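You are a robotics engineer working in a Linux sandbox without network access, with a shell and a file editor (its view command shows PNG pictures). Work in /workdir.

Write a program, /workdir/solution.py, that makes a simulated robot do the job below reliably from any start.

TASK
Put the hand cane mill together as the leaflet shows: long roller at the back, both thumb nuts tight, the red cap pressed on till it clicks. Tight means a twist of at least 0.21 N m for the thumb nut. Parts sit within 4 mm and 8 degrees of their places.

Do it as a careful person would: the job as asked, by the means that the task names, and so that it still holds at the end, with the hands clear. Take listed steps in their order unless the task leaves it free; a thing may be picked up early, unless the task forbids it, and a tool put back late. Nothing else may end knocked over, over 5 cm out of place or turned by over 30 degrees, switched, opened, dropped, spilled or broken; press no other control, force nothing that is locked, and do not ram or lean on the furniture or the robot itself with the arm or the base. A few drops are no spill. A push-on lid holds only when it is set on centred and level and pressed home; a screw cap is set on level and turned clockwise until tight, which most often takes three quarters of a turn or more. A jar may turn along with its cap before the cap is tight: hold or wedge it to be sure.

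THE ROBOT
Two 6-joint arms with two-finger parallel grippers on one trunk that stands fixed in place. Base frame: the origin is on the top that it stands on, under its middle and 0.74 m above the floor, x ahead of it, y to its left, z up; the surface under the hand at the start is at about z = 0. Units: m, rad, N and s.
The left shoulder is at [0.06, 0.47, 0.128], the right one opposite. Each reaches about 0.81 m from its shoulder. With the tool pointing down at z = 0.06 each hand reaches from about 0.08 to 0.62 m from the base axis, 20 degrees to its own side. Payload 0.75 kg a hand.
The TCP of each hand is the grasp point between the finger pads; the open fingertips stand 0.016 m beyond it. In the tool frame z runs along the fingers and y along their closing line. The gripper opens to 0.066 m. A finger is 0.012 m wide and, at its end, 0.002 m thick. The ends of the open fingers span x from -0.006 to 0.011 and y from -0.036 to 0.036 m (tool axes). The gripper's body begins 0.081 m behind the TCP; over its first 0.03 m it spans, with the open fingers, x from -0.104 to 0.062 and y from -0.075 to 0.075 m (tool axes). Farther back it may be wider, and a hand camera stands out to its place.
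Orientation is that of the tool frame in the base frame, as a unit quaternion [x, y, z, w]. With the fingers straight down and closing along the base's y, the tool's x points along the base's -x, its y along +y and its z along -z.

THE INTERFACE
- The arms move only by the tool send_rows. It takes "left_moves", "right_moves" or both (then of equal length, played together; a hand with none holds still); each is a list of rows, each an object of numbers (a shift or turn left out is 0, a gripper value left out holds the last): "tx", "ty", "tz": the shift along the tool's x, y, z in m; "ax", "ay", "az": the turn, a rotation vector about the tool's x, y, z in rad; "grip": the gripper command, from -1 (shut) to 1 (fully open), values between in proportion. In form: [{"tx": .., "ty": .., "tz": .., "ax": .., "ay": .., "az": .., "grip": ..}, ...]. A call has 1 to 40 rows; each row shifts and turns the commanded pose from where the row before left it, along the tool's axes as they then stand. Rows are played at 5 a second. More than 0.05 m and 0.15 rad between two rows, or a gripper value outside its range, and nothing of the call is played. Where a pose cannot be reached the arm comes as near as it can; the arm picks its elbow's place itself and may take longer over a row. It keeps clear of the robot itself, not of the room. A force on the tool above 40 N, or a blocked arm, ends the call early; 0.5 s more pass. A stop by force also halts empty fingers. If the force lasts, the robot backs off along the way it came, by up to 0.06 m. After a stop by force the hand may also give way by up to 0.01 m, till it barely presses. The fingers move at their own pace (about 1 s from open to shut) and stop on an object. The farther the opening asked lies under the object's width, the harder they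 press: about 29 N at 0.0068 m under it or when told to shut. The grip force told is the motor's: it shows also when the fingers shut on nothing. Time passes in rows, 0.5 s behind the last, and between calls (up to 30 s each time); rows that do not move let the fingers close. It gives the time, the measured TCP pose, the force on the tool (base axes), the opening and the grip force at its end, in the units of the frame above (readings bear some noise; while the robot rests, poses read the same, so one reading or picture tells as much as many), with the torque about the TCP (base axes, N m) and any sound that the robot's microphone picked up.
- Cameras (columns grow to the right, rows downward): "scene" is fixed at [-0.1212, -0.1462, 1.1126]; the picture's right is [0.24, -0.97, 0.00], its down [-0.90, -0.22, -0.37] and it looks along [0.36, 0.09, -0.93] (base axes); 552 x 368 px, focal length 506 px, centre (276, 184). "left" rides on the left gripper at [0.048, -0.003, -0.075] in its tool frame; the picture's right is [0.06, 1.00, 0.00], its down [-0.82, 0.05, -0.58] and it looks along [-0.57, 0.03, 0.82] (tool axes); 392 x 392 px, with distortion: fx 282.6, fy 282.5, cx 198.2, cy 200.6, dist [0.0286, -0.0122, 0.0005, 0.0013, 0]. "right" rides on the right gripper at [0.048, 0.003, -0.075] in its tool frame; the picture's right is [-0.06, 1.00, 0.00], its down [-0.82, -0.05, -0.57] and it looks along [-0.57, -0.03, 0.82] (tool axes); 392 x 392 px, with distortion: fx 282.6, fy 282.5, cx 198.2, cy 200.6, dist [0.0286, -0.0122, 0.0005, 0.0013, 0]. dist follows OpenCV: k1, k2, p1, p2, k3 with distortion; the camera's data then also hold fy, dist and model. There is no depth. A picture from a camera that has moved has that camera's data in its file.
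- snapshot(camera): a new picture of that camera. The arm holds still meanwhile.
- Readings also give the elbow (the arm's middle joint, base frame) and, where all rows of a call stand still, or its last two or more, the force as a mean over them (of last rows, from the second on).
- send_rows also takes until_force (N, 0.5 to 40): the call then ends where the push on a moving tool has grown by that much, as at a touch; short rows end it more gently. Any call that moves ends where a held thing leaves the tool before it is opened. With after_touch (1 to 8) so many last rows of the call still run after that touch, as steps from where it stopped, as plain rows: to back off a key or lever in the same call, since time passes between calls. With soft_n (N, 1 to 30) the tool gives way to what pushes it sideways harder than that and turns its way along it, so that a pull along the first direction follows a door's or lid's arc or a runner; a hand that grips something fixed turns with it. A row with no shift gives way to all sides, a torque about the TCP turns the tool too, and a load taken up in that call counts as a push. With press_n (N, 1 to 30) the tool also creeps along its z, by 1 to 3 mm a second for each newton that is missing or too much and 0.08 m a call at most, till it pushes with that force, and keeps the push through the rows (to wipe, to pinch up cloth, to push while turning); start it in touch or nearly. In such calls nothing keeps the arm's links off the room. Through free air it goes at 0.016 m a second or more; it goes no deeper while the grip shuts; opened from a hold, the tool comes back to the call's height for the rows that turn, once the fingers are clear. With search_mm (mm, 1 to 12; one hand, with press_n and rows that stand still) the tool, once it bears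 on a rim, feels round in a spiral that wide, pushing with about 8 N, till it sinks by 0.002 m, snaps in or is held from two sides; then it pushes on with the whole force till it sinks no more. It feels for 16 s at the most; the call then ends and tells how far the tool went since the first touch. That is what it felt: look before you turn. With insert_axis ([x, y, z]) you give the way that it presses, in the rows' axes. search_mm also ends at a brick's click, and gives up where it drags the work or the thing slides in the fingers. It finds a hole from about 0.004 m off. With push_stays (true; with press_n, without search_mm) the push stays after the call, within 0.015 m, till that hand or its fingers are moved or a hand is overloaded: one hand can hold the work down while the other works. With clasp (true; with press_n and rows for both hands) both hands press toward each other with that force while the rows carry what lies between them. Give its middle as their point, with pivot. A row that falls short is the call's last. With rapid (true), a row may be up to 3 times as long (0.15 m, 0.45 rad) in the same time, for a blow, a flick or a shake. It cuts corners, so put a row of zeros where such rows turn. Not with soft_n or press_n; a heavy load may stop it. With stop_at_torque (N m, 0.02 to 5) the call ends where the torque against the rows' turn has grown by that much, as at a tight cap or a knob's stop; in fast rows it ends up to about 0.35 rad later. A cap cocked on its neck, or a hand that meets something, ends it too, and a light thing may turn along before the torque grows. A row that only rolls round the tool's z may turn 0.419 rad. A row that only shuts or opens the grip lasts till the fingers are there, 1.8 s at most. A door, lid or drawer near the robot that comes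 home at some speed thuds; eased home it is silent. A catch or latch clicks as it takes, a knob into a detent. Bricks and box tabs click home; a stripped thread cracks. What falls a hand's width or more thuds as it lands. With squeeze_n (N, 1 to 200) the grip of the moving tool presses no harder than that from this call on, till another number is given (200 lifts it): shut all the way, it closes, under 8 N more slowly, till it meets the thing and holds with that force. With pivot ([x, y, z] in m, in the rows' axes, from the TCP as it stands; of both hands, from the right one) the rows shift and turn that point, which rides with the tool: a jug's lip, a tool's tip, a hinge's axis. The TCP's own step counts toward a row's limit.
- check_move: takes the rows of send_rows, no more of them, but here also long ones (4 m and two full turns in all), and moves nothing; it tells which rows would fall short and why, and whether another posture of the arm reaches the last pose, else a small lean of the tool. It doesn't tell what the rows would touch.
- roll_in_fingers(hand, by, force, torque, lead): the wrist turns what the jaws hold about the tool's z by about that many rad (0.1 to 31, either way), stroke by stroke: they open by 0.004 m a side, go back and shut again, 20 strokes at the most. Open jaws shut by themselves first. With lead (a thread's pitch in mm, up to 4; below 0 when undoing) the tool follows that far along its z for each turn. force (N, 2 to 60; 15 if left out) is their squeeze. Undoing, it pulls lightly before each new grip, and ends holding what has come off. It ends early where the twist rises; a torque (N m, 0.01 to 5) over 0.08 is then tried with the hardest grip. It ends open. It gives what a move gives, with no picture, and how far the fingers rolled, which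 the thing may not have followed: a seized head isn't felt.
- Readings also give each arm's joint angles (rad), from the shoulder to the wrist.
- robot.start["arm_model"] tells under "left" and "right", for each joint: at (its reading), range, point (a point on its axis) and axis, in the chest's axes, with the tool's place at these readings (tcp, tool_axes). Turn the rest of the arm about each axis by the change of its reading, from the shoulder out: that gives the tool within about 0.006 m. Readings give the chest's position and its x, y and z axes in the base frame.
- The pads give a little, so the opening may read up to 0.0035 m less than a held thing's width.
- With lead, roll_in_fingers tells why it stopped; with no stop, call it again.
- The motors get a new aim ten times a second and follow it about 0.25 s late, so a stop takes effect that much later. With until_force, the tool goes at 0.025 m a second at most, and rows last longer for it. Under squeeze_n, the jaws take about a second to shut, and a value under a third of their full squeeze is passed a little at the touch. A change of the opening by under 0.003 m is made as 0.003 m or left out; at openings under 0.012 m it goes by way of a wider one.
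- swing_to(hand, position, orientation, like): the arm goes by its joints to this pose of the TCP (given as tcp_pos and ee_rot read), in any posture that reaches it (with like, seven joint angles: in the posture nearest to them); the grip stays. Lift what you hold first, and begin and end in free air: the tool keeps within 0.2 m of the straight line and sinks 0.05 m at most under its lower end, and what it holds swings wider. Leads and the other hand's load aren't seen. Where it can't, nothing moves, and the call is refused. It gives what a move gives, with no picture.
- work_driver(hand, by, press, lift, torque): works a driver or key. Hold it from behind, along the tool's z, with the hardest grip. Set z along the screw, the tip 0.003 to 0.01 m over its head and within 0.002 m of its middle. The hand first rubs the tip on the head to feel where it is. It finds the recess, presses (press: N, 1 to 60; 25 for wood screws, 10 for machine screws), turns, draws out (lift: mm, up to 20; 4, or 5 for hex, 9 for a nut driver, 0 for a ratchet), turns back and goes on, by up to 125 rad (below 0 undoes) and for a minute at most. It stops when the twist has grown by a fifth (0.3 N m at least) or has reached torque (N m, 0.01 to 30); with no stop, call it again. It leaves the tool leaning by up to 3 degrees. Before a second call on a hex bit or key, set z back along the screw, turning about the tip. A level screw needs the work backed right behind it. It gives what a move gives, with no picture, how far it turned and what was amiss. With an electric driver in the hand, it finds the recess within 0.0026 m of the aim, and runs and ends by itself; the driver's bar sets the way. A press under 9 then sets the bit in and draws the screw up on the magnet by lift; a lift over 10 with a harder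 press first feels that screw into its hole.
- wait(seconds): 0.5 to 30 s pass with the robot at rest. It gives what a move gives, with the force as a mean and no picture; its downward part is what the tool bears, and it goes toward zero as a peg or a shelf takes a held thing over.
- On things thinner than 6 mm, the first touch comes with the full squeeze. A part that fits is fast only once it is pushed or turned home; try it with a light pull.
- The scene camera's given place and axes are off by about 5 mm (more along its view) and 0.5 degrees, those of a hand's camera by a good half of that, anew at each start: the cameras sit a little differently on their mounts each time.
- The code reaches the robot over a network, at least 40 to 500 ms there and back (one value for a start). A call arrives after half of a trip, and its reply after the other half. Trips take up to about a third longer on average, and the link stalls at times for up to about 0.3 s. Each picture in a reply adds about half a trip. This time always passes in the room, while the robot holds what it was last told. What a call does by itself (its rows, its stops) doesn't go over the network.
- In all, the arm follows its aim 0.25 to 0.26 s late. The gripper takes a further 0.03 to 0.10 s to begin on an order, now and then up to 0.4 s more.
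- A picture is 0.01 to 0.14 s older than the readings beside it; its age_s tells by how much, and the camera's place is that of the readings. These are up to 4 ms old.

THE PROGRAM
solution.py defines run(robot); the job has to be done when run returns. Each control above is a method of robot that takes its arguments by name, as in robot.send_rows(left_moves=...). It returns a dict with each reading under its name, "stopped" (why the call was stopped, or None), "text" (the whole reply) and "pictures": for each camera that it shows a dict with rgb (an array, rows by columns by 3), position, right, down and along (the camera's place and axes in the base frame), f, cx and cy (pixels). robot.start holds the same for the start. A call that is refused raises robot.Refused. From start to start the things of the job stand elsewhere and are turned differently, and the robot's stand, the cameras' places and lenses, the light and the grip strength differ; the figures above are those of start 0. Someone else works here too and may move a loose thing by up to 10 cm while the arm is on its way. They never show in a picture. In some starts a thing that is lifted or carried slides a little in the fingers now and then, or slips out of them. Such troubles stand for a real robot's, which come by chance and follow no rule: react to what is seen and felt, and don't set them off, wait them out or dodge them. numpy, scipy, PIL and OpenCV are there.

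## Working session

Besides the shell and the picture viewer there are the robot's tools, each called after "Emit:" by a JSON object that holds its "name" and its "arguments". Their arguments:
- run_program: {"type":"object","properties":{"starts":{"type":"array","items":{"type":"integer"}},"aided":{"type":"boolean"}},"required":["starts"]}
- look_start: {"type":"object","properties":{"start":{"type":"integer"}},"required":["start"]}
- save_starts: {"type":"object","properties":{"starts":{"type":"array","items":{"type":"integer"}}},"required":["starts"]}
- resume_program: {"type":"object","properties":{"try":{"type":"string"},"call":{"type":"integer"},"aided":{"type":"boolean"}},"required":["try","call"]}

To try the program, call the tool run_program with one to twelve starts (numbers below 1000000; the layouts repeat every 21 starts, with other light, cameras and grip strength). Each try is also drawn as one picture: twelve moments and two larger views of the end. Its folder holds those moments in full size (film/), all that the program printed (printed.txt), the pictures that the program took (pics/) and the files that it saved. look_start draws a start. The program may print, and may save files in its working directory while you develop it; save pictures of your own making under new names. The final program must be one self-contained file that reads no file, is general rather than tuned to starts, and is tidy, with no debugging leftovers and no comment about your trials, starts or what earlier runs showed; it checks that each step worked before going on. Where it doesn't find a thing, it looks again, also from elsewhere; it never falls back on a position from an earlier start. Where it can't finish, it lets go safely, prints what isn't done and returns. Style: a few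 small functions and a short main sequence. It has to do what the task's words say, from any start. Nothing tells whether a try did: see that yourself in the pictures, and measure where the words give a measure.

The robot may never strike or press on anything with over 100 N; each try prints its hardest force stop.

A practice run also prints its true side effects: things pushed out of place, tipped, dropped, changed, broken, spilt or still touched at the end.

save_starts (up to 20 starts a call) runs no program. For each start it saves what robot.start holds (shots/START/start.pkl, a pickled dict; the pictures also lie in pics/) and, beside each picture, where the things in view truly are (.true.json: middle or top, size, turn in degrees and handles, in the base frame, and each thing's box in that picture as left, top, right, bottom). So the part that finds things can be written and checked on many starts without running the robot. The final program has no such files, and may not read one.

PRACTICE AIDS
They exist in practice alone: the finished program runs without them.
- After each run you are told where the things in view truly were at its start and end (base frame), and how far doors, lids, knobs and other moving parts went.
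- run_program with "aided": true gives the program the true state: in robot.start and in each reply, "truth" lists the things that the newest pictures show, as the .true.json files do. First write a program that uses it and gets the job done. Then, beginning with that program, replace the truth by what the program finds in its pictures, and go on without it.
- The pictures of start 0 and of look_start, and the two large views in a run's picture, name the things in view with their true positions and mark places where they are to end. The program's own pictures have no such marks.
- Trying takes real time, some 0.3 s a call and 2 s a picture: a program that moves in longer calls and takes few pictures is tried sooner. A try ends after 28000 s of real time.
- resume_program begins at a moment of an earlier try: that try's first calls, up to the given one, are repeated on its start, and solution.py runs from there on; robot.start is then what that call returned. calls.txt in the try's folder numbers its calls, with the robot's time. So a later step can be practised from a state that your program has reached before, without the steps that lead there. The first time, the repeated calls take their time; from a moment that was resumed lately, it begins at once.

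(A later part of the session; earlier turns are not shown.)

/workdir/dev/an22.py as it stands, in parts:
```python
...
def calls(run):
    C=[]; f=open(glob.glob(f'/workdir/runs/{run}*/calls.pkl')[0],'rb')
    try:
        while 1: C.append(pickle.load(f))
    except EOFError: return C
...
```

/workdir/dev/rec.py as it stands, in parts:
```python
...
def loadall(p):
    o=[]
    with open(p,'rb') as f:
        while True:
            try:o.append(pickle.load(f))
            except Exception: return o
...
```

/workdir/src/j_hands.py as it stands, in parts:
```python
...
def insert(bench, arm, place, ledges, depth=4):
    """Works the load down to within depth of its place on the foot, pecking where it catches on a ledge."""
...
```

```bash
cd /workdir; cat src/i_plan.py src/j_hands.py
```

```text
# ---------------------------------------------------------------- choosing an arm and a grip

# seats: gives the poses at which a thing may end; rise: the height that it is lowered from.
Goal = namedtuple('Goal', 'seats rise coaxial', defaults=(45, False))
# grip: the tool's pose on the thing as it rests; grasp: the thing's pose in the tool once it is lifted.
Plan = namedtuple('Plan', 'cost arm thing grip grasp seat', defaults=(None,) * 5)
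LEANS = np.radians([0, 12, 24, 36, 45, -12, -24, -36])
HINGE = PAD - [0, 0, 3]


def tipped(thing, angle):
    """The pose of a thing that lies, when its top end has been raised till it leans by the angle."""
    pose = spin(np.arctan2(thing.pose[1, 2], thing.pose[0, 2]), thing.pose[:3, 3]) @ frame(turn=(0, angle, 0))
    return above(pose, -apply(pose, thing.shape.points)[:, 2].min())


def hinged(thing, grasp, angle):
    """The tool's pose on a roller that swings up from the table between the fingers, to end in the given grasp."""
    tool, point = tipped(thing, 0) @ inv(grasp), apply(inv(grasp), HINGE)
    return frame(apply(tipped(thing, angle), point) - apply(tool, HINGE)) @ tool


def grips(thing, coaxial):
    """The ways to take a thing, each as the tool poses that it passes in doing so, and the grasp that results."""
    hold = HOLDS[thing.name]
    if thing.lying and thing.name not in ROLLERS:
        for lean, heading, end in itertools.product(np.radians([20, 35, 45, 55, -20, -35, -45]), (0, np.pi), (0, np.pi)):
            base = spin(yaw_of(tipped(thing, 0)) + end, thing.middle)
            tool = base @ frame((16, 0, 0)) @ tool_axes(heading, lean) @ frame(-HINGE)
            yield [tool, above(tool, 50)], inv(tool) @ base @ frame(turn=(0, np.pi / 2, 0)) @ frame(-thing.shape.core)
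        return
    for lean, heading in itertools.product(LEANS[:1] if coaxial else LEANS, hold.headings[:2] if thing.lying else hold.headings):
        height = hold.tips + 3.1 * np.cos(lean) + 5 * np.sin(abs(lean))
        grasp = inv(frame((0, 0, height)) @ tool_axes(heading * DEG, lean) @ frame(-PAD * [not coaxial, 1, 1]))
        tools = [hinged(thing, grasp, angle * DEG) for angle in (90, 60, 0)] if thing.lying else [thing.pose @ inv(grasp)]
        yield [*tools, above(tools[-1], 50)], grasp


def effort(arm, poses, width, obstacles):
    """How awkward it is to work at the first of some tool poses and pass the others; infinite if that can't be done."""
    if not all(arm.reaches(pose, 0.08) for pose in poses):
        return np.inf
    angles = [arm.solve(pose) for pose in poses]
    room = min(clearance(arm.bodies(joints, width)[:3], obstacles) for joints in angles)
    if room < 1.5:
        return np.inf
    return ((np.pi - tilt_of(poses[0])) / (15 * DEG) + 8 * max(0, 1.0 - min(joints[2] for joints in angles))
            + 0.4 * abs(angles[0][5]) + 30 / (room + 3) + 0.4 * max(0, 18 - arm.base_room(poses[0])))


def opening(thing, margin):
    return min(OPEN, HOLDS[thing.name].width + margin)


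def cheapest(plans):
    return min(plans, key=lambda plan: plan.cost, default=Plan(np.inf))


def takings(bench, thing, omit=None, coaxial=False):
    """The ways to take a thing, with how awkward each is."""
    obstacles = bench.standing(thing, omit) + FIXTURES
    return [Plan(effort(arm, tools, opening(thing, 14), obstacles), arm, thing, inv(thing.pose) @ tools[0], grasp)
            for arm in bench.arms for tools, grasp in grips(thing, coaxial)]


def plan_move(bench, thing, goal):
    """The least awkward way to take a thing to its goal."""
    best, known, obstacles, seats = Plan(np.inf, thing=thing), {}, bench.standing(thing) + FIXTURES, list(goal.seats(thing))
    for plan in sorted(takings(bench, thing, coaxial=goal.coaxial), key=lambda plan: plan.cost):
        for seat in seats if plan.cost < best.cost else ():
            pose = seat @ inv(plan.grasp)
            key = plan.arm, *np.round(pose[:3] * [20, 20, 20, .3]).ravel()
            if key not in known:
                known[key] = effort(plan.arm, [pose, above(pose, goal.rise)], opening(thing, 8), obstacles)
            best = cheapest([best, plan._replace(cost=plan.cost + 1.5 * known[key], seat=seat)])
    return best


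def upright(thing, place):
    """Poses at which a thing stands at a place, at any turn."""
    return turns(place @ spin(yaw_of(inv(place) @ (tipped(thing, 0) if thing.lying else thing.pose))), 15)


def on_table(spots):
    return Goal(lambda thing: [seat for spot in spots for seat in upright(thing, spot)])


def free_spots(bench, thing):
    """Free places on the table, well apart, those that both arms reach best first."""
    spots, chosen = np.mgrid[60:480:20, -400:401:20, :1].reshape(3, -1).T, []
    room = np.min([shape.distance(apply(inv(pose), spots + [0, 0, z])) for z in (5, 20)
                   for shape, pose in bench.standing(thing) + FIXTURES], 0) - norm(thing.shape.points[:, :2], axis=1).max()
    reach = np.max([norm(spots[:, :2] - arm.shoulder[:2], axis=1) for arm in bench.arms], 0)
    order = np.argsort(np.maximum(reach, 500) - 1.5 * np.minimum(room, 60))
    for spot in spots[order[room[order] > 20]]:
        if all(norm(spot - other) > 50 for other in chosen):
            chosen.append(spot)
    return [frame(spot) for spot in chosen]


# ---------------------------------------------------------------- looking closely

UNSURE_TURNS = {'plate': (180, 360), 'gear': (10, 30), 'drive gear': (10, 30), **dict.fromkeys(ROLLERS, (15, 90))}
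SQUARE_HOLES = {name: Shape(rod((13, 0), (13, top), cue=UNSEEN), rod((1, 0), (1, 1)), marks=[(square(10.5, top), DARK)])
                for name, top in (('gear', 15), ('drive gear', 24))}
SLIDES = np.array([nudge((x, 0, z, 0, swing * DEG, 0)) for x in range(-5, 6) for z in np.arange(-4.5, 17, 1.5)
                   for swing in np.arange(-6, 6.1, 1.5)])


def sight(bench, arm, thing, span, sigma):
    """Corrects a loose thing's pose from a new picture; the first one also settles which way it is turned."""
    view, screens = arm.look(), bench.standing(thing)
    unsure = thing.name in UNSURE_TURNS and not (thing.known or thing.lying)
    guesses = turns(thing.pose, *UNSURE_TURNS[thing.name]) if unsure else [thing.pose]
    found = max((refit(view, thing.shape, guess, span, sigma, screens) for guess in guesses), key=lambda found: found.quality)
    log('SIGHT', thing.name, round(found.quality, 2), found.count, found.pose[:3, 3] - thing.pose[:3, 3])
    if found.quality < 0.28:
        thing.give_up()
    thing.pose, thing.known = found.pose, True
    if unsure and thing.name in SQUARE_HOLES:
        log('SQUARE', np.array([evidence([view], SQUARE_HOLES[thing.name], pose, screens) for pose in turns(thing.pose, 30, 90)]))
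        thing.pose = max(turns(thing.pose, 30, 90), key=lambda pose: evidence([view], SQUARE_HOLES[thing.name], pose, screens))


def check_load(bench, arm, view):
    """Corrects where the thing sits in the fingers, in which it may slide and swing."""
    thing, pad, screens = arm.held, arm.pose @ frame(PAD), bench.standing()
    if not arm.holding:
        raise Trouble('the %s left the fingers' % thing.name)

    def refine(guess):
        return fit([view], thing.shape, guess, (1.2, .3, 1.2, .01, .03, .03), pad, spans=(4, 3, 2, 2), screens=screens)

    def merit(other):
        change = gap(pad, other.pose @ inv(found.pose) @ pad)
        return other.quality - 0.003 * norm(change[:3]) - 0.005 * norm(change[3:]) / DEG

    found = refine(arm.pose @ arm.first_grasp)
    if found.quality < 0.6:
        hinges = [pad @ frame(turn=(0, swing * DEG, 0)) for swing in (0, -13, 13, -26, 26)]
        other = max((refine(guess) for hinge in hinges for guess in
                     search(view, thing.shape, hinge @ inv(pad) @ arm.load, hinge @ SLIDES @ inv(hinge), 3, screens)), key=merit)
        log('  alt', round(found.quality, 2), round(other.quality, 2), gap(pad, other.pose @ inv(found.pose) @ pad) / UNITS)
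        if merit(other) > found.quality + 0.06:
            found, arm.first_grasp = other, inv(arm.pose) @ other.pose
    log('LOAD', thing.name, round(found.quality, 2), gap(pad, found.pose @ inv(arm.load) @ pad) / UNITS, round(arm.width, 1))
    arm.grasp = inv(arm.pose) @ found.pose


def check_mill(bench, arm, view, span):
    """Corrects where the mill stands."""
    screens = [(thing.shape, arm.load if thing is arm.held else thing.pose) for thing in bench.things
               if not thing.fitted and thing is not bench.foot]
    found = refit(view, bench.mill(), bench.foot.pose, span, (2, 2, 1.5, .008, .008, .008), screens)
    log('MILL', round(found.quality, 2), found.count, gap(bench.foot.pose, found.pose) / UNITS)
    if found.quality < 0.25:
        bench.foot.give_up()
    bench.move_mill(found.pose)


def watch(bench, arm, place, span=10):
    """Looks at the load and at the mill, and tells where the load is from its place."""
    view = arm.look()
    check_mill(bench, arm, view, span)
    check_load(bench, arm, view)
    log('SEEN', gap(bench.foot.pose @ place, arm.load) / UNITS)
    return gap(bench.foot.pose @ place, arm.load)


# ---------------------------------------------------------------- taking

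def approach(bench, plan, goal):
    """Brings an open hand over the thing, and plans anew if that turns out to stand otherwise than was thought."""
    for _ in range(4):
        arm, thing = plan.arm, plan.thing
        log('PLAN', thing.name, arm.side, round(plan.cost, 1), 'lean', round(180 - tilt_of(plan.grasp) / DEG), thing.middle)
        before = thing.pose
        bench.park(bench.other(arm))
        arm.grip(opening(thing, 34))
        bench.travel(arm, above(thing.pose @ plan.grip, 50))
        sight(bench, arm, thing, 25, (6, 6, 1.5, .012, .012, .1))
        if norm(thing.pose[:3, 3] - before[:3, 3]) < 10 and norm(gap(before, thing.pose)[3:]) < 5 * DEG:
            return plan
        plan = plan_move(bench, thing, goal)
        if not plan.arm:
            break
    raise Trouble('no way to take the %s to its place' % thing.name)


def close_on(bench, plan):
    """Lowers the fingers round the thing, checking where it is on the way, and shuts them."""
    arm, thing = plan.arm, plan.thing
    arm.grip(opening(thing, 14))
    clear = min(40, thing.top - apply(thing.pose @ plan.grip, PAD)[2] + 11)
    for height, pace, sigma in ((clear, 10, 2), (0, 4, 1)):
        arm.move(above(thing.pose @ plan.grip, height), pace)
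        sight(bench, arm, thing, 8, (sigma, sigma, 1.2, .007, .007, .04))
    for tries_left in (2, 1, 0):
        miss = gap(frame(PAD), inv(arm.pose) @ thing.pose @ plan.grip @ frame(PAD))
        if norm(miss[:3]) < 1.3 or not tries_left:
            break
        arm.move(thing.pose @ plan.grip, 2)
    log('miss', miss / UNITS)
    miss *= [1, 0, 1, 0, 1, not HOLDS[thing.name].flats]
    arm.held, arm.grasp = thing, frame(PAD) @ nudge(miss) @ frame(-PAD) @ plan.grasp
    arm.first_grasp = arm.grasp
    arm.grip(0)


def lift_clear(bench, arm):
    """Raises the hand straight up till its load is well free of everything."""
    rise = next((rise for rise in range(0, 150, 10)
                 if clearance([(arm.held.shape, above(arm.load, rise))], bench.standing()) > 0), 0)
    arm.move(above(arm.pose, rise + 35), 6, free=False)


def take(bench, plan, goal):
    """Picks a thing up; a roller that lies swings upright between the fingers. Returns the plan that was followed."""
    plan = approach(bench, plan, goal)
    arm, thing = plan.arm, plan.thing
    close_on(bench, plan)
    if thing.lying and thing.name in ROLLERS:
        arc = [hinged(thing, plan.grasp, angle * DEG) for angle in range(90, -1, -10)]
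        arm.follow([angles for a, b in zip(arc, arc[1:]) for angles in arm.line(b, a)], 5, free=False)
    lift_clear(bench, arm)
    check_load(bench, arm, arm.look())
    return plan


# ---------------------------------------------------------------- placing

def bring(arm, seat, offset, free):
    """Moves the load to an offset from its seat, given in the seat's axes, and tells where it got to."""
    arm.move(seat @ frame(offset) @ inv(arm.grasp), 3, free)
    return gap(seat, arm.load)


def hover(arm, seat, spot, free):
    for _ in range(3):
        at = bring(arm, seat, spot, free)
        log('  over', np.array(spot), at / UNITS)
        if norm(at[:2] - spot[:2]) < 0.8:
            break
    return at


def descend(arm, seat, at, ledges):
    """Lowers the load till it stands, in short steps where it may catch."""
    track, height, stride = at[:2], at[2], 24
    while height > -6:
        before, near = at[2], [ledge for ledge in (*ledges, 0) if ledge < height + 5]
        height = max([height - stride] + [min(ledge + 2, height - 3) for ledge in near])
        at = bring(arm, seat, (*track, height), free=False)
        log('  down', round(height, 1), at / UNITS, arm.force)
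        if at[2] - height > (3 if before - at[2] < 0.8 else 7):
            break
        stride = 3 if at[2] - height > 2 else 24
    return at


def insert(bench, arm, place, ledges, depth=4):
    """Works the load down to within depth of its place on the foot, pecking where it catches on a ledge."""
    height, lead = ledges[0] + 3, np.zeros(2)
    for peck in range(24):
        seat = bench.foot.pose @ place
        aside = 0.45 * np.sqrt(max(0, peck - 1)) * np.array([np.cos(2.4 * peck), np.sin(2.4 * peck)])
        start = hover(arm, seat, (*aside + lead, height), height > ledges[0])
        end = descend(arm, seat, start, ledges)
        at = watch(bench, arm, place)
        if at[2] < depth:
            log('IN', arm.held.name, 'pecks', peck + 1)
            return
        lead = np.clip(0.7 * lead + 0.3 * (start - end)[:2], -1.5, 1.5)
        height = at[2] + 3
        arm.move(above(arm.pose, 3), 3, free=False)
    raise Trouble('the %s does not go in' % arm.held.name)


def let_go(arm):
    """Opens the fingers and draws them up past the thing, which it returns."""
    thing = arm.held
    thing.pose, thing.known = arm.load, False
    arm.grip(opening(thing, 8))
    arm.held = None
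    arm.move(above(arm.pose, min(45, thing.top - arm.lowest + 15)), 5, free=False)
    return thing


def set_down(bench, arm, seat):
    """Stands the load on the table."""
    bench.travel(arm, above(seat, 16) @ inv(arm.grasp))
    check_load(bench, arm, arm.look())
    descend(arm, seat, hover(arm, seat, (0, 0, 6), True), [])
    thing = let_go(arm)
    sight(bench, arm, thing, 15, (3, 3, 2, .02, .02, .05))


def put_aside(bench, arm):
    """Sets the load down on the free spot that is easiest to get to."""
    lift_clear(bench, arm)
    check_load(bench, arm, arm.look())
    obstacles, width = bench.obstacles(arm), opening(arm.held, 8)
    plan = cheapest(Plan(effort(arm, [seat @ inv(arm.grasp), above(seat, 45) @ inv(arm.grasp)], width, obstacles), seat=seat)
                    for spot in free_spots(bench, arm.held)[:20] for seat in turns(spot, 30))
    if plan.cost == np.inf:
        raise Trouble('no room to put the %s down' % arm.held.name)
    set_down(bench, arm, plan.seat)


def shift(bench, thing, spots):
    """Moves a loose thing to one of some free spots."""
    log('SHIFT', thing.name, thing.middle, [spot[:2, 3] for spot in spots])
    plan = plan_move(bench, thing, on_table(spots))
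    if not plan.arm:
        raise Trouble('no way to move the %s' % thing.name)
    plan = take(bench, plan, on_table(spots))
    set_down(bench, plan.arm, plan.seat)


def make_room(bench, thing):
    """Moves the neighbour that is most in the way of taking a thing, if there is one; True if so."""
    neighbours = [other for other in bench.loose() if other is not thing and norm(other.middle - thing.middle) < 150]
    costs = [cheapest(takings(bench, thing, other)).cost for other in neighbours]
    if not neighbours or min(costs) + 6 >= cheapest(takings(bench, thing)).cost:
        return False
    neighbour = neighbours[np.argmin(costs)]
    shift(bench, neighbour, [spot for spot in free_spots(bench, neighbour) if norm(spot[:3, 3] - thing.middle) > 130][:6])
    return True


def hand_over(bench, thing, goal, limit):
    """Moves a thing to a spot from which it is less awkward than the limit to take it on; True if there is one."""
    home, best = thing.pose, Plan(limit - 3)
    for spot in free_spots(bench, thing)[:12]:
        there = plan_move(bench, thing, on_table([spot]))
        if there.cost < best.cost:
            thing.pose = there.seat
            best = cheapest([best, Plan(max(there.cost, plan_move(bench, thing, goal).cost), seat=spot)])
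            thing.pose = home
        if best.cost < 14:
            break
    if best.seat is not None:
        shift(bench, thing, [best.seat])
    return best.seat is not None


def fetch(bench, things, goal):
    """Takes the handiest of some things, after moving it or a neighbour if that is needed. Returns the plan."""
    for _ in range(4):
        plan = cheapest(plan_move(bench, thing, goal) for thing in things)
        if plan.cost < 20 or not (make_room(bench, plan.thing) or hand_over(bench, plan.thing, goal, plan.cost)):
            if plan.arm:
                return take(bench, plan, goal)
            break
    raise Trouble('no way to take the %s to its place' % things[0].name)
```

```bash
cd /workdir; cat src/k_job.py; cat dev/lib.py; cat dev/dry.py; cat dev/rec.py; cat dev/s.sh dev/d.sh
```

```text
# ---------------------------------------------------------------- thumb nuts and cap

THREAD_PITCH = 1.25
FREE_RUN = 28
TIGHT = 0.36


def wrist_range(bench, arm):
    """The wrist's angles between which the hand can roll where it is."""
    obstacles = bench.obstacles(arm)

    def free(angle):
        angles = np.r_[arm.joints[:5], angle]
        return clearance(arm.bodies(angles)[:1], obstacles) > 3 and arm.base_room(arm.forward(angles)) > 0

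    return [[arm.angles[5], *itertools.takewhile(free, np.linspace(arm.angles[5], end, 30))][-1] for end in (-2.75, 2.75)]


def grip_anew(arm, angle, sink):
    """Lets the nut go, rolls back to a wrist angle, and holds it again, lightly."""
    arm.grip(opening(arm.held, 9))
    arm.send([arm.aim @ frame((0, 0, sink))])
    arm.roll(angle - arm.angles[5], 0.41)
    arm.grip(opening(arm.held, -4))


def tighten(arm):
    """Turns on in small steps till the twist is well over what is asked for; False if it stays low."""
    arm.grip(0)
    twists = []
    while len(twists) < 14 and max(twists, default=0) < TIGHT:
        arm.roll(0.05, 0.1)
        twists.append(arm.twist)
    log('TIGHTEN', np.array(twists))
    return np.median(twists[-3:]) > TIGHT - 0.08


def screw_on(bench, arm, place, ledges):
    """Sets a nut on its stud, runs it down in strokes of the wrist, slowly toward the end, and tightens it."""
    insert(bench, arm, place, ledges, depth=11.5)
    (first, last), turned = wrist_range(bench, arm), 0
    log('RANGE', first, last)
    arm.rezero()
    arm.send([arm.aim @ frame((0, 0, 3))])
    while turned < 2 * FREE_RUN and last - first > 1:
        fast, before = turned < FREE_RUN - 1, arm.angles[5]
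        free = arm.roll(min(last - before, FREE_RUN - turned if fast else np.inf), 0.41 if fast else 0.1, stop_at_torque=0.15)
        stroke = arm.angles[5] - before
        turned += stroke
        log('  stroke', round(turned, 1), free, arm.twist, arm.force, tr('nut'))
        if free or last - arm.angles[5] < 0.7:
            grip_anew(arm, first, stroke * THREAD_PITCH / (2 * np.pi))
        if not free and tighten(arm):
            return
    raise Trouble('the nut does not get tight')


def press_on(bench, arm, place, ledges):
    """Sets the cap on its pin and presses it till it clicks."""
    clicks = arm.clicks
    insert(bench, arm, place, ledges, depth=ledges[0] - 3)
    for newtons in (14, 22, 30, 30):
        if arm.clicks == clicks:
            arm.press(newtons)
            watch(bench, arm, place)
    if arm.clicks == clicks:
        raise Trouble('the cap does not click')


# ---------------------------------------------------------------- the job

# Where a kind of part goes on the foot, the heights over that at which it may catch, its turns, and how it is put on.
Step = namedtuple('Step', 'name spots height ledges turns put', defaults=(None, insert))
STEPS = [Step('cup', [CUP_SEAT], 16, [14]),
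         Step('bush', BEARINGS, 16.5, [13.5]),
         Step('short roller', BEARINGS[1:], 21, [57.4, 18, 13], range(15, 360, 30)),
         Step('long roller', BEARINGS[:1], 21, [57.4, 18, 13], range(0, 360, 90)),
         Step('spacer', STUDS, 30, [91]),
         Step('plate', [(0, PLATE_Y)], 99, [50.5, 26, 22, 8.5], [0]),
         Step('nut', STUDS, 107, [14, 7], put=screw_on),
         Step('drive gear', BEARINGS[:1], 107.5, [52.8, 42], range(0, 360, 90)),
         Step('gear', BEARINGS[1:], 107.5, [17.5, 11.8], range(15, 360, 30)),
         Step('crank', BEARINGS[:1], 131.5, [28.8, 18], [0]),
         Step('cap', BEARINGS[:1], 147.5, [12.8], put=press_on)]


def fitted_at(bench, names, place):
    """The part with one of the names that has been put on the foot over or under a place, if any."""
    return next((thing for thing in bench.things if thing.fitted and thing.name in names
                 and norm((inv(bench.foot.pose) @ thing.pose - place)[:2, 3]) < 10), None)


def empty_places(bench, step):
    places = [frame((*spot, step.height)) for spot in step.spots]
    return [place for place in places if not fitted_at(bench, [step.name], place)]


def seats_for(bench, step, thing):
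    """The poses that a thing may take on the mill; a gear's square hole has to match its roller's square."""
    for place in empty_places(bench, step):
        base = bench.foot.pose @ place
        for seat in [base @ spin(turn * DEG) for turn in step.turns] if step.turns else upright(thing, base):
            if step.name != 'gear' or abs(wrap(yaw_of(inv(fitted_at(bench, ROLLERS, place).pose) @ seat), np.pi / 2)) < 15 * DEG:
                yield seat


def leave(bench, arm, place):
    """Lets a part go on the mill, and checks that it sits in its place."""
    thing = let_go(arm)
    view, thing.pose = arm.look(), bench.foot.pose @ place
    check_mill(bench, arm, view, 10)
    seat = bench.foot.pose @ place
    found = refit(view, thing.shape, seat, 8, (1.5, 1.5, 2, .02, .02, .06), bench.standing(thing))
    miss = gap(seat, found.pose)
    log('RESULT', thing.name, round(found.quality, 2), miss / UNITS, tr(thing.name))
    thing.fitted = found.quality > 0.25 and norm(miss[:3]) < 3.5 and norm(miss[3:5]) < 5 * DEG
    thing.pose = seat if thing.fitted else found.pose
    if not thing.fitted:
        raise Trouble('the %s does not sit in its place' % thing.name)


def fit_part(bench, step):
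    """Puts one part of a step on the mill; one that stands there amiss comes first."""
    things = [thing for thing in bench.loose(step.name) if thing.pose[2, 3] > step.height - 5 > 0 and not thing.lying
              and bench.foot.shape.distance(apply(inv(bench.foot.pose), thing.middle[None]) * [1, 1, 0])[0] < 10]
    things = things or bench.loose(step.name)
    if not things:
        with keeping_high(bench):
            complete(bench, [], [step.name], OFFSETS)
        raise Trouble('the %s had to be looked for' % step.name)
    plan = fetch(bench, things, Goal(partial(seats_for, bench, step), step.ledges[0] + 15, step.put is screw_on))
    arm, place = plan.arm, inv(bench.foot.pose) @ plan.seat
    bench.travel(arm, above(plan.seat, step.ledges[0] + 12) @ inv(arm.grasp))
    watch(bench, arm, place, 20)
    step.put(bench, arm, place, step.ledges)
    leave(bench, arm, place)


def recover(bench):
    """Finds what has been lost, and empties the hands."""
    for arm in bench.arms:
        if arm.held:
            arm.grip(0)
            if not arm.holding:
                thing = let_go(arm)
                thing.pose, thing.lost = frame(thing.middle * [1, 1, 0]), True
    for thing in [thing for thing in bench.things if thing.lost]:
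        look_again(bench, thing)
    for arm in bench.arms:
        if arm.held:
            put_aside(bench, arm)


def carry_out(bench, step):
    """Puts all parts of a step on the mill, starting afresh after trouble."""
    for _ in range(len(step.spots) + 5):
        try:
            recover(bench)
            log('=====', step.name, checkpoint(bench))
            fit_part(bench, step)
        except (Trouble, bench.robot.Refused) as trouble:
            print('Trouble with the %s: %s.' % (step.name, trouble))
            log('TROUBLE', trouble)
        if not empty_places(bench, step):
            return
    raise Trouble('the %s is not in its place' % step.name)


def withdraw(bench):
    """Sets down what a hand still holds, and takes both hands clear."""
    for arm in bench.arms:
        with suppress(Trouble, bench.robot.Refused):
            if arm.held:
                put_aside(bench, arm)
        with suppress(Trouble, bench.robot.Refused):
            bench.park(arm)


def run(robot):
    bench, steps = Bench(robot), list(STEPS)
    try:
        explore(bench)
        while steps:
            carry_out(bench, steps[0])
            steps.pop(0)
        print('The mill is put together.')
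    except (Trouble, robot.Refused) as trouble:
        print('Stopped: %s. Not done: %s.' % (trouble, ', '.join(step.name for step in steps)))
    withdraw(bench)
import glob,os,sys
for f in sorted(glob.glob('/workdir/src/[a-z]_*.py')):
    exec(compile(open(f).read(),f,'exec'),globals())
import json,pickle,time
from mont import mont
np.set_printoptions(precision=2,suppress=True,linewidth=200)
def cam_of(p):
    U,_,V=np.linalg.svd(np.array([p['right'],p['down'],p['along']]).T); T=frame(np.array(p['position'])*1000); T[:3,:3]=U@V; return T
def load_pic(path):
    d=json.load(open(path[:-4]+'.json')); d['rgb']=cv2.imread(path)[:,:,::-1].copy(); return d
def load(path):
    d=load_pic(path); return View(d,cam_of(d))
COLS=((0,255,255),(255,0,255),(255,255,0),(0,0,255),(0,255,0),(255,128,0))
def overlay(view,items,scale=2,screens=(),text='',normals=False):
    im=cv2.resize((view.image[:,:,::-1]*255).astype(np.uint8),None,fx=scale,fy=scale,interpolation=cv2.INTER_CUBIC)
    for k,(shape,pose) in enumerate(items):
        _,_,px,n,c=view.edges(shape,pose,[s for s in screens if s[0] is not shape],4)
        for (u,v),m in zip(px,n):
            p=(int((u+.5)*scale),int((v+.5)*scale)); cv2.circle(im,p,1 if scale>=2 else 0,COLS[k%6],-1)
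            if normals: cv2.line(im,p,(int(p[0]+6*m[0]),int(p[1]+6*m[1])),COLS[k%6])
    if im.shape[0]==im.shape[1]: im=im[::-1,::-1].copy()
    if text: cv2.putText(im,text,(4,14),0,0.5,(0,255,255),1)
    return im
def sheet(ims,cols=4,scale=1.0,out='/tmp/a.png'): mont(ims,out,cols,scale,flip=False)
NAMES={'mill foot':'foot','strainer cup':'cup','bearing plate':'plate','thumb nut':'nut','crank cap':'cap'}
def truth_pose(t):
    n=NAMES.get(t['name'],t['name'])
    if n not in SHAPES: return n,None
    c=np.array(t['centre'])*1000; sh=SHAPES[n]; R=spin((t['yaw']-90*(n=='crank'))*DEG)
    mid={'foot':np.array([0,-8,60.5])}.get(n,sh.middle)
    if t['tilt']>45: R=R@frame(turn=(0,np.pi/2,0))
    T=frame(c-R[:3,:3]@mid)@R
    if t['tilt']<5 and abs(T[2,3])<1.5: T[2,3]=0
    return n,T
def truth_things(bench,truth):
    for t in (truth['things'] if isinstance(truth,dict) else truth):
        n,T=truth_pose(t)
        if T is not None and not any(o.name==n and norm(o.pose[:3,3]-T[:3,3])<15 for o in bench.things):
            bench.things.append(Thing(n,T))
DBG={'n':0,'on':False,'calls':0}
def name_of(shape): return next((k for k,v in SHAPES.items() if v is shape),'?')
def dbg(view,items,text,screens=()):
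    if not DBG['on']: return
    os.makedirs('dbg',exist_ok=True); DBG['n']+=1
    cv2.imwrite(f"dbg/{DBG['n']:04d}.jpg",overlay(view,items,2,screens,f"{DBG['n']} c{DBG['calls']} {text}"))
_fit=fit
def fit(views,shape,guess,sigma,*a,**k):
    r=_fit(views,shape,guess,sigma,*a,**k)
    if DBG['on']:
        dbg(views[-1],[(shape,r.pose)],f'{name_of(shape)} q{r.quality:.2f} n{r.count}',k.get('screens',()))
    return r
def log(*a):
    with open('log.txt','a') as f: print(f"c{DBG['calls']} #{DBG['n']}",*a,file=f)
TIMES={}; T0=time.time()
def times(): print('wall',round(time.time()-T0),'cpu',round(time.process_time()),{k:(n,round(t)) for k,(n,t) in TIMES.items()})
class Spy:
    def __init__(s,robot): s.r=robot; s.start=robot.start; s.Refused=robot.Refused; DBG['on']=True
    def __getattr__(s,name):
        def call(**k):
            t0=time.time(); r=getattr(s.r,name)(**k); DBG['calls']+=1; e=TIMES.setdefault(name,[0,0]); e[0]+=1; e[1]+=time.time()-t0
            DBG['time']=r.get('time_s',DBG.get('time'))
            if r.get('truth'):
                DBG['truth']=r['truth']
                for t in tlist(r['truth']): DBG.setdefault('seen',{})[t['name'],*np.round(t['centre'],2)]=t
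            with open('calls.pkl','ab') as f: pickle.dump((name,k,{a:b for a,b in r.items() if a!='pictures'}),f)
            extra=[l for l in r['text'].split('\n') if not l.startswith(('stops so far','truth','left_','right_','time_s','chest','left joints','right joints'))]
            if extra and name!='snapshot': log('   ROBOT',name,' / '.join(extra)[:600])
            return r
        return call

UNITS=np.array([1,1,1,DEG,DEG,DEG])
def tlist(T): return [] if not T else T['things'] if isinstance(T,dict) else T
def tr(name):
    T=tlist(DBG.get('truth')); f=[x for x in T if x['name']=='mill foot']
    if not f: return None
    F=truth_pose(f[0])[1]; P=[(apply(inv(F),np.array(x['centre'])*1000),x) for x in T if NAMES.get(x['name'],x['name'])==name]
    return [(p.round(1).tolist(),round(x['yaw']-f[0]['yaw'])%360,x['tilt']) for p,x in P if abs(p[0])<140 and abs(p[1])<70]
def checkpoint(b):
    os.makedirs('state',exist_ok=True)
    keep=('zero','shift','way','shoulder','mount','aim','drift','angles','width','clicks')
    pickle.dump(([{k:getattr(a,k) for k in keep} for a in b.arms],[dict(vars(t)) for t in b.things]),open(f"state/{DBG['calls']}.pkl",'wb'))
    return f"t{DBG.get('time',0):.0f} cpu{time.process_time():.0f}"
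def restore(robot,path):
    A,T=pickle.load(open(path,'rb'))
    robot.start.setdefault('pictures',{})
    for s in('left','right'): robot.start['pictures'][s]=dict(position=[0,0,0],right=[1,0,0],down=[0,1,0],along=[0,0,1])
    b=Bench(robot)
    for a,v in zip(b.arms,A): vars(a).update(v)
    for v in T: t=Thing(v['name'],v['pose']); vars(t).update(v); b.things.append(t)
    return b
def pack(view): return dict(rgb=(view.image*255+.5).astype(np.uint8),f=view.focal[0],fy=view.focal[1],cx=view.centre[0]+.5,cy=view.centre[1]+.5,dist=view.dist),view.camera
def quiet(f):
    def g(*a,**k):
        on=DBG['on']; DBG['on']=False
        try: return f(*a,**k)
        finally: DBG['on']=on
    return g
def record(kind,bench,arm,view,**k):
    with open('views.pkl','ab') as f: pickle.dump(dict(kind=kind,view=pack(view),side=arm.side,pose=arm.pose,width=arm.width,grasp=arm.grasp,first=arm.first_grasp,held=bench.things.index(arm.held) if arm.held else None,things=[dict(vars(t)) for t in bench.things],call=DBG['calls'],truth=DBG.get('truth'),**k),f)
_check_load=quiet(check_load)
def check_load(bench,arm,view):
    record('load',bench,arm,view)
    try: return _check_load(bench,arm,view)
    finally: dbg(view,[(arm.held.shape,arm.load)],'load '+arm.held.name,bench.standing())
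_check_mill=check_mill
def check_mill(bench,arm,view,span):
    record('mill',bench,arm,view,span=span); return _check_mill(bench,arm,view,span)
_look=Arm.look
def look(self): DBG['view']=_look(self); return DBG['view']
Arm.look=look
_sight=quiet(sight)
def sight(bench,arm,thing,span,sigma):
    before=thing.pose,thing.known
    try: return _sight(bench,arm,thing,span,sigma)
    finally:
        record('sight',bench,arm,DBG['view'],thing=bench.things.index(thing),before=before,span=span,sigma=sigma)
        dbg(DBG['view'],[(thing.shape,thing.pose)],'sight '+thing.name,bench.standing(thing))
def audit(b):
    o=''
    for t in DBG.get('seen',{}).values():
        n,P=truth_pose(t)
        if P is None: continue
        c=[x for x in b.things if x.name==n and x.lying==(tilt_of(P)>1) and norm(x.middle-apply(P,x.shape.core))<(50 if x.lying else 15)]
        if not c: o+=f' MISSING {n}{P[:3,3].round()}'
        elif n in('plate','crank','foot') and abs(wrap(yaw_of(c[0].pose@inv(P))))>.1: o+=f' YAW {n} {wrap(yaw_of(c[0].pose@inv(P)))/DEG:.0f}'
    log('AUDIT',len(b.things),o)
_explore=quiet(explore)
def explore(b): _explore(b); audit(b)
look_again=quiet(look_again)
_run=run
def run(robot):
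    try: _run(Spy(robot))
    except Exception:
        import traceback; log('CRASH',traceback.format_exc()); raise
    finally: log('END',DBG.get('time'),time.process_time())
from sv import *
import lib
class Kin:
    class Refused(Exception): pass
    def __init__(s,st): s.start=st
def dry(i):
    b,D=load_survey(RUNS[i]); b.robot=Kin(None); things,_=pickle.load(open(RUNS[i]+'/found.pkl','rb'))
    b.things=[Thing(n,p@spin(-np.pi/2) if n=='crank' and OLD else p) for n,p in things]
    b.things+=[Thing('wall',t.pose@frame((225,0,0))) for t in b.things if t.name=='leaflet']
    T=[truth_pose(t) for t in D['truth']]
    for t in b.things:
        c=[P for n,P in T if n==t.name and P is not None and norm(P[:3,3]-t.pose[:3,3])<15]
        if c and not t.lying and t.name!='foot': t.pose=frame(t.pose[:3,3])@spin(yaw_of(c[0]))
    out=[]
    def log(*a):
        if a[0]=='PLAN': out.append(f'{a[1][:2]}:{a[2][0]}{a[3]:.0f}/{a[5]}')
        if a[0] in('SHIFT','TROUBLE'): out.append(f'[{a[0]} {a[1]}]')
    lib.log=log; lib.checkpoint=lambda b:0; lib.complete=lambda *a:None
    def follow(self,path,pace=30,free=True):
        for q in path:
            if not self.reaches(self.forward(q),-0.05): out.append('UNREACH')
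        self.angles=path[-1]-self.zero; self.aim=self.forward(self.angles)
    def grip(self,w): self.width=max(w,HOLDS[self.held.name].width-2) if self.held else w
    Arm.follow=follow; Arm.grip=grip; Arm.look=lambda s:None
    for a in b.arms: a.force=0
    lib.sight=lambda bench,arm,thing,span,sigma:setattr(thing,'pose',above(thing.pose,-thing.pose[2,3]) if thing.pose[2,3]<0 else thing.pose)
    lib.check_load=lambda *a:None; lib.check_mill=lambda *a:None; lib.refit=lambda v,s,g,*a:Fit(g,1,100)
    def put(bench,arm,place,ledges):
        arm.move(bench.foot.pose@place@inv(arm.grasp))
        if arm.held.name=='nut': out.append('R%.1f'%np.diff(lib.wrist_range(bench,arm))[0])
    t0=time.time()
    try:
        for st in STEPS: lib.screw_on=put if st.name=="nut" else None; lib.carry_out(b,st._replace(put=put))
    except Trouble as e: out.append('FAILED '+str(e))
    lib.withdraw(b)
    print(RUNS[i].split('_')[-1],' '.join(out),round(time.time()-t0),flush=True)
OLD=True
if __name__=='__main__':
    for i in map(int,sys.argv[1:]): dry(i)
from lib import *
def loadall(p):
    o=[]
    with open(p,'rb') as f:
        while True:
            try:o.append(pickle.load(f))
            except Exception: return o
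class Fake:
    class Refused(Exception): pass
def mk(r):
    v=View(*r['view'],[(Shape(*fingers(r['width'])),r['pose'])])
    b=Bench.__new__(Bench); b.things=[]
    for d in r['things']: t=Thing(d['name'],d['pose']); vars(t).update(d); b.things.append(t)
    b.arms=[]
    for s in('left','right'):
        a=Arm.__new__(Arm); a.side=s; a.shoulder=np.array([60,470 if s=='left' else -470,128]); a.zero=a.drift=np.zeros(6); a.held=None; a.width=66
        a.angles=a.solve(frame((270,540*np.sign(a.shoulder[1]),310))@tool_axes(0,0)); b.arms.append(a)
    a=b.arms[r['side']=='right']; a.angles=a.solve(r['pose']); a.width=r['width']; a.grasp=r['grasp']; a.first_grasp=r['first']; a.mount=inv(r['pose'])@v.camera
    a.held=None if r['held'] is None else b.things[r['held']]; a.look=lambda:v
    return b,a,v
#!/bin/bash
# s.sh RUNDIR-prefix [from] [to] [exclude]   full log between calls
cd /workdir; r=$(ls -d runs/$1 | tail -1); grep -v "${4:-zzzz}" $r/log.txt | awk -v a=${2:-0} -v b=${3:-99999} '{c=substr($1,2)+0} c>=a && c<=b' | tr -s ' ' | sed 's/\[ /[/g; s/\(\.[0-9]\)[0-9]\( \|\]\)/\1\2/g; s/np.float64//g' | cut -c1-${W:-150}
#!/bin/bash
# usage: d.sh run cols scale n1 n2 ...  (a-b ranges allowed)
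cd /workdir; python3 - "$@" 2>/dev/null <<'PY'
import sys,glob,cv2; sys.path.insert(0,'dev')
from mont import mont
r=sorted(glob.glob(f'runs/{sys.argv[1]}*'))[-1]; ns=[]
for a in sys.argv[4:]:
    p=a.split('-'); ns+=range(int(p[0]),int(p[-1])+1)
ims=[cv2.imread(f'{r}/dbg/{n:04d}.jpg') for n in ns]
mont([i for i in ims if i is not None],cols=int(sys.argv[2]),scale=float(sys.argv[3]),flip=False)
PY
```

```bash
cd /workdir; ls runs | tr '\n' ' '; ls runs/030_start0; grep -l "left the\|leaves the tool\|slipped" runs/*/log.txt runs/*/printed.txt runs/*/calls.txt 2>/dev/null | tr '\n' ' '; echo; grep -h "ROBOT" runs/*/log.txt | grep -i "left\b.*finger\|slip\|thud\|held thing" | cut -c1-260 | head -20
```

```text
020_start2 021_start2 022_start2 023_start2 024_start2 025_start2 026_start2 027_start0 027_start1 027_start10 027_start13 027_start17 027_start18 027_start19 027_start20 027_start3 027_start5 027_start7 027_start8 028_start0 028_start1 028_start10 028_start13 028_start17 028_start18 028_start19 028_start20 028_start3 028_start5 028_start7 028_start8 029_start0 029_start2 029_start3 029_start7 030_start0 030_start2 030_start3 030_start7 calls.pkl
calls.txt
dbg
film
film.png
log.txt
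pics
printed.txt
solution.py
state
views.pkl
runs/030_start0/log.txt runs/030_start2/log.txt runs/030_start3/log.txt runs/030_start0/printed.txt runs/030_start3/printed.txt 
c142    ROBOT send_rows heard: thud
c106    ROBOT roll_in_fingers heard: thud / fingers rolled: 3.124 / strokes: 3 / stopped: the grip shut on nothing
c143 #14    ROBOT send_rows heard: thud / stopped in row 20 (right hand): the held thing left the tool; the commanded pose is now the measured one
c115 #4    ROBOT send_rows heard: thud / stopped in row 40 (left hand): the held thing left the tool; the commanded pose is now the measured one
```

```bash
cd /workdir; for s in 0 2 3 7; do echo == $s; grep "=====\|TROUBLE\|END" runs/030_start$s/log.txt | cut -c1-110 | tr '\n' ';' | cut -c1-1500; echo; done
```

```text
== 0
c100 #0 ===== cup t286 cpu192;c128 #10 ===== bush t359 cpu193;c144 #14 TROUBLE the right arm stopped short;c157 #14 ===== bush t420 cpu199;c170 #18 TROUBLE the bush left the fingers;c186 #18 ===== bush t497 cpu205;c192 #19 TROUBLE the bush is not where it should be;c205 #19 ===== bush t571 cpu210;c247 #33 ===== bush t654 cpu215;c259 #37 TROUBLE the bush left the fingers;c273 #37 ===== bush t709 cpu218;c284 #41 TROUBLE the bush left the fingers;c298 #41 ===== bush t756 cpu220;c311 #45 TROUBLE the bush left the fingers;c325 #45 ===== bush t806 cpu223;c337 #49 TROUBLE the bush left the fingers;c341 #50 END 842.9 224.635439373;

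== 2
c100 #0 ===== cup t298 cpu97;c116 #4 TROUBLE the left arm stopped short;c221 #4 ===== cup t547 cpu115;c267 #8 END 647.5 119.621033647;

== 3
c97 #0 ===== cup t308 cpu175;c125 #10 ===== bush t374 cpu177;c154 #20 ===== bush t448 cpu185;c182 #30 ===== bush t506 cpu190;c206 #40 ===== short roller t561 cpu192;c241 #51 ===== short roller t633 cpu194;c296 #67 TROUBLE the short roller does not sit in its place;c296 #67 ===== short roller t774 cpu198;c300 #68 TROUBLE the short roller is not where it should be;c311 #68 ===== short roller t808 cpu206;c324 #72 TROUBLE the short roller left the fingers;c383 #72 ===== short roller t966 cpu250;c392 #75 TROUBLE the short roller is not where it should be;c449 #75 ===== short roller t1137 cpu296;c455 #77 TROUBLE the short roller is not where it should be;c466 #77 ===== short roller t1200 cpu306;c480 #82 TROUBLE the short roller left the fingers;c484 #83 END 1252.5 307.637409696;

== 7
c99 #0 ===== cup t290 cpu191;c124 #10 ===== bush t341 cpu192;c152 #20 ===== bush t401 cpu196;c343 #74 TROUBLE the bush does not go in;c359 #77 ===== bush t1093 cpu205;c394 #89 ===== bush t1177 cpu209;c420 #99 ===== short roller t1235 cpu210;c452 #109 ===== short roller t1305 cpu212;c496 #121 ===== long roller t1442 cpu214;c534 #132 ===== spacer t1518 cpu215;c563 #142 ===== spacer t1588 cpu218;c601 #154 ===== plate t1671 cpu219;c617 #159 TROUBLE the foot is not where it should be;c644 #162 ===== plate t1795 cpu224;c659 #167 TROUBLE the foot is not where it should be;c685 #170 ===== plate t1917 cpu230;c705 #175 TROUBLE the foot is not where it should be;c732 #178 ===== plate t2064 cpu236;c732 #178 TROUBLE no way to take the plate to its place;c732 #178 ===== plate t2064 cpu236;c732 #178 TROUBLE no way to take the plate to its place;c732 #178 ===== plate t2064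 cpu236;c732 #178 TROUBLE no way to take the plate to its place;c735 #178 END 2084.0 236.770921407;
```

```bash
cd /workdir; dev/s.sh 030_start0 128 150; echo; dev/s.sh 030_start2 100 120; sed -n 136,146p runs/030_start0/calls.txt | cut -c1-200;  sed -n 108,117p runs/030_start2/calls.txt | cut -c1-200; cat runs/030_start0/printed.txt | head -30
```

```text
c128 #9 MILL 1.0 359 [0.3 -0.4 -0.6 -0.0 -0.0 -0.1]
c128 #10 RESULT cup 0.9 [0.0 0.9 0.7 0.0 -0.3 -0.2] [([-1.6, -32.1, 31.0], 81, 0)]
c128 #10 ===== bush t359 cpu193
c128 #10 PLAN bush right 10.9 lean 0 [212.5 59.3 18. ]
c132 #10 SIGHT bush 0.6 108 [-0.2 0.2 -0.5]
c135 #11 SIGHT bush 0.6 144 [0.2 0.2 0.5]
c137 #12 SIGHT bush 0.6 161 [-0.2 0.1 0.1]
c139 #13 miss [-0.8 -0.1 -0.7 0.1 -0.1 -0.2 ]
c142 #13 LOAD bush 0.6 [0.0 0.0 -0.0 0.0 0.1 0.1] 30.7
c143 #14 ROBOT send_rows heard: thud / stopped in row 20 (right hand): the held thing left the tool; the commanded pose is now the measured one
c144 #14 TROUBLE the right arm stopped short

c100 #0 ROLLER short roller [550.6 371.7 45.7 ] [1.8 -0.8]
c100 #0 AUDIT 21 
c100 #0 ===== cup t298 cpu97
c100 #0 PLAN cup left 7.5 lean 0 [424.5 75.2 15. ]
c104 #0 SIGHT cup 0.7 144 [-0.3 0.9 1.6]
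c107 #1 SIGHT cup 0.7 180 [-0.0 0.0 0.1]
c109 #2 SIGHT cup 0.7 203 [0. 0.0 -0.0]
c111 #3 miss [-1.1 -0.9 -2.3 -0.0 -0.1 0.2]
c114 #3 LOAD cup 0.8 [0.5 0.0 0.0 -0.0 0.0 0.2] 30.7
c115 #4 ROBOT send_rows heard: thud / stopped in row 40 (left hand): the held thing left the tool; the commanded pose is now the measured one
c116 #4 TROUBLE the left arm stopped short
136 384.8 s send_rows
137 384.9 s snapshot
138 386.5 s send_rows
139 388.4 s send_rows
140 389.7 s send_rows
141 392.6 s send_rows
142 392.8 s snapshot
143 398.1 s send_rows
144 399.0 s swing_to
145 399.9 s send_rows
146 401.3 s send_rows
108 318.6 s send_rows
109 318.8 s snapshot
110 321.2 s send_rows
111 322.8 s send_rows
112 324.1 s send_rows
113 327.0 s send_rows
114 327.2 s snapshot
115 336.3 s send_rows
116 337.2 s swing_to
117 338.1 s send_rows
Trouble with the bush: the right arm stopped short.
Trouble with the bush: the bush left the fingers.
Trouble with the bush: the bush is not where it should be.
Trouble with the bush: the bush left the fingers.
Trouble with the bush: the bush left the fingers.
Trouble with the bush: the bush left the fingers.
Trouble with the bush: the bush left the fingers.
Stopped: the bush is not in its place. Not done: bush, short roller, long roller, spacer, plate, nut, drive gear, gear, crank, cap.
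```

```bash
cd /workdir; python3 - <<'E'
import sys; sys.path.insert(0,'dev')
from rec import *
for r,a,b in(('030_start0',136,146),('030_start2',108,118)):
    C=loadall(f'runs/{r}/calls.pkl')
    for i in range(a,b):
        n,k,rep=C[i]
        s=[x for x in k if 'moves' in x]
        side='left' if (s and s[0].startswith('left')) or k.get('camera')=='left' or k.get('hand')=='left' else 'right'
        print(i+1,n,len(k[s[0]]) if s else '',rep.get('time_s'),rep.get(side+'_tcp_pos'),rep.get(side+'_grip_width'),rep.get(side+'_grip_force'),rep.get('stopped'))
    print()
E
```

```text
137 snapshot  None None None None None
138 send_rows 4 386.5 [0.2189, 0.0522, 0.0286] 0.0456 0.0 None
139 send_rows 6 388.4 [0.219, 0.0524, 0.0315] 0.0456 0.1 None
140 send_rows 1 389.7 [0.2186, 0.0527, 0.0314] 0.0307 29.0 None
141 send_rows 11 392.6 [0.2196, 0.0525, 0.0675] 0.0307 28.6 None
142 snapshot  None None None None None
143 send_rows 40 398.1 [0.2391, -0.016, 0.206] 0.0 21.8 stopped in row 20 (right hand): the held thing left the tool; the commanded pose is now the measured one
144 swing_to  399.0 [0.2393, -0.0157, 0.206] 0.0 21.6 None
145 send_rows 1 399.9 [0.2393, -0.0157, 0.206] 0.0 22.2 None
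146 send_rows 1 401.3 [0.2395, -0.0155, 0.2045] 0.04 0.1 None

109 snapshot  None None None None None
110 send_rows 8 321.2 [0.4286, 0.065, 0.0381] 0.0461 0.0 None
111 send_rows 4 322.8 [0.4288, 0.0672, 0.0335] 0.0461 0.1 None
112 send_rows 1 324.1 [0.4293, 0.067, 0.0334] 0.0307 24.1 None
113 send_rows 11 327.0 [0.4295, 0.0668, 0.0697] 0.0307 24.3 None
114 snapshot  None None None None None
115 send_rows 40 336.3 [0.2456, 0.0436, 0.1382] 0.0 13.6 stopped in row 40 (left hand): the held thing left the tool; the commanded pose is now the measured one
116 swing_to  337.2 [0.2456, 0.0445, 0.1383] 0.0 16.6 None
117 send_rows 1 338.1 [0.2456, 0.0445, 0.1384] 0.0 17.1 None
118 send_rows 1 339.6 [0.2459, 0.0445, 0.1386] 0.04 0.1 None
```

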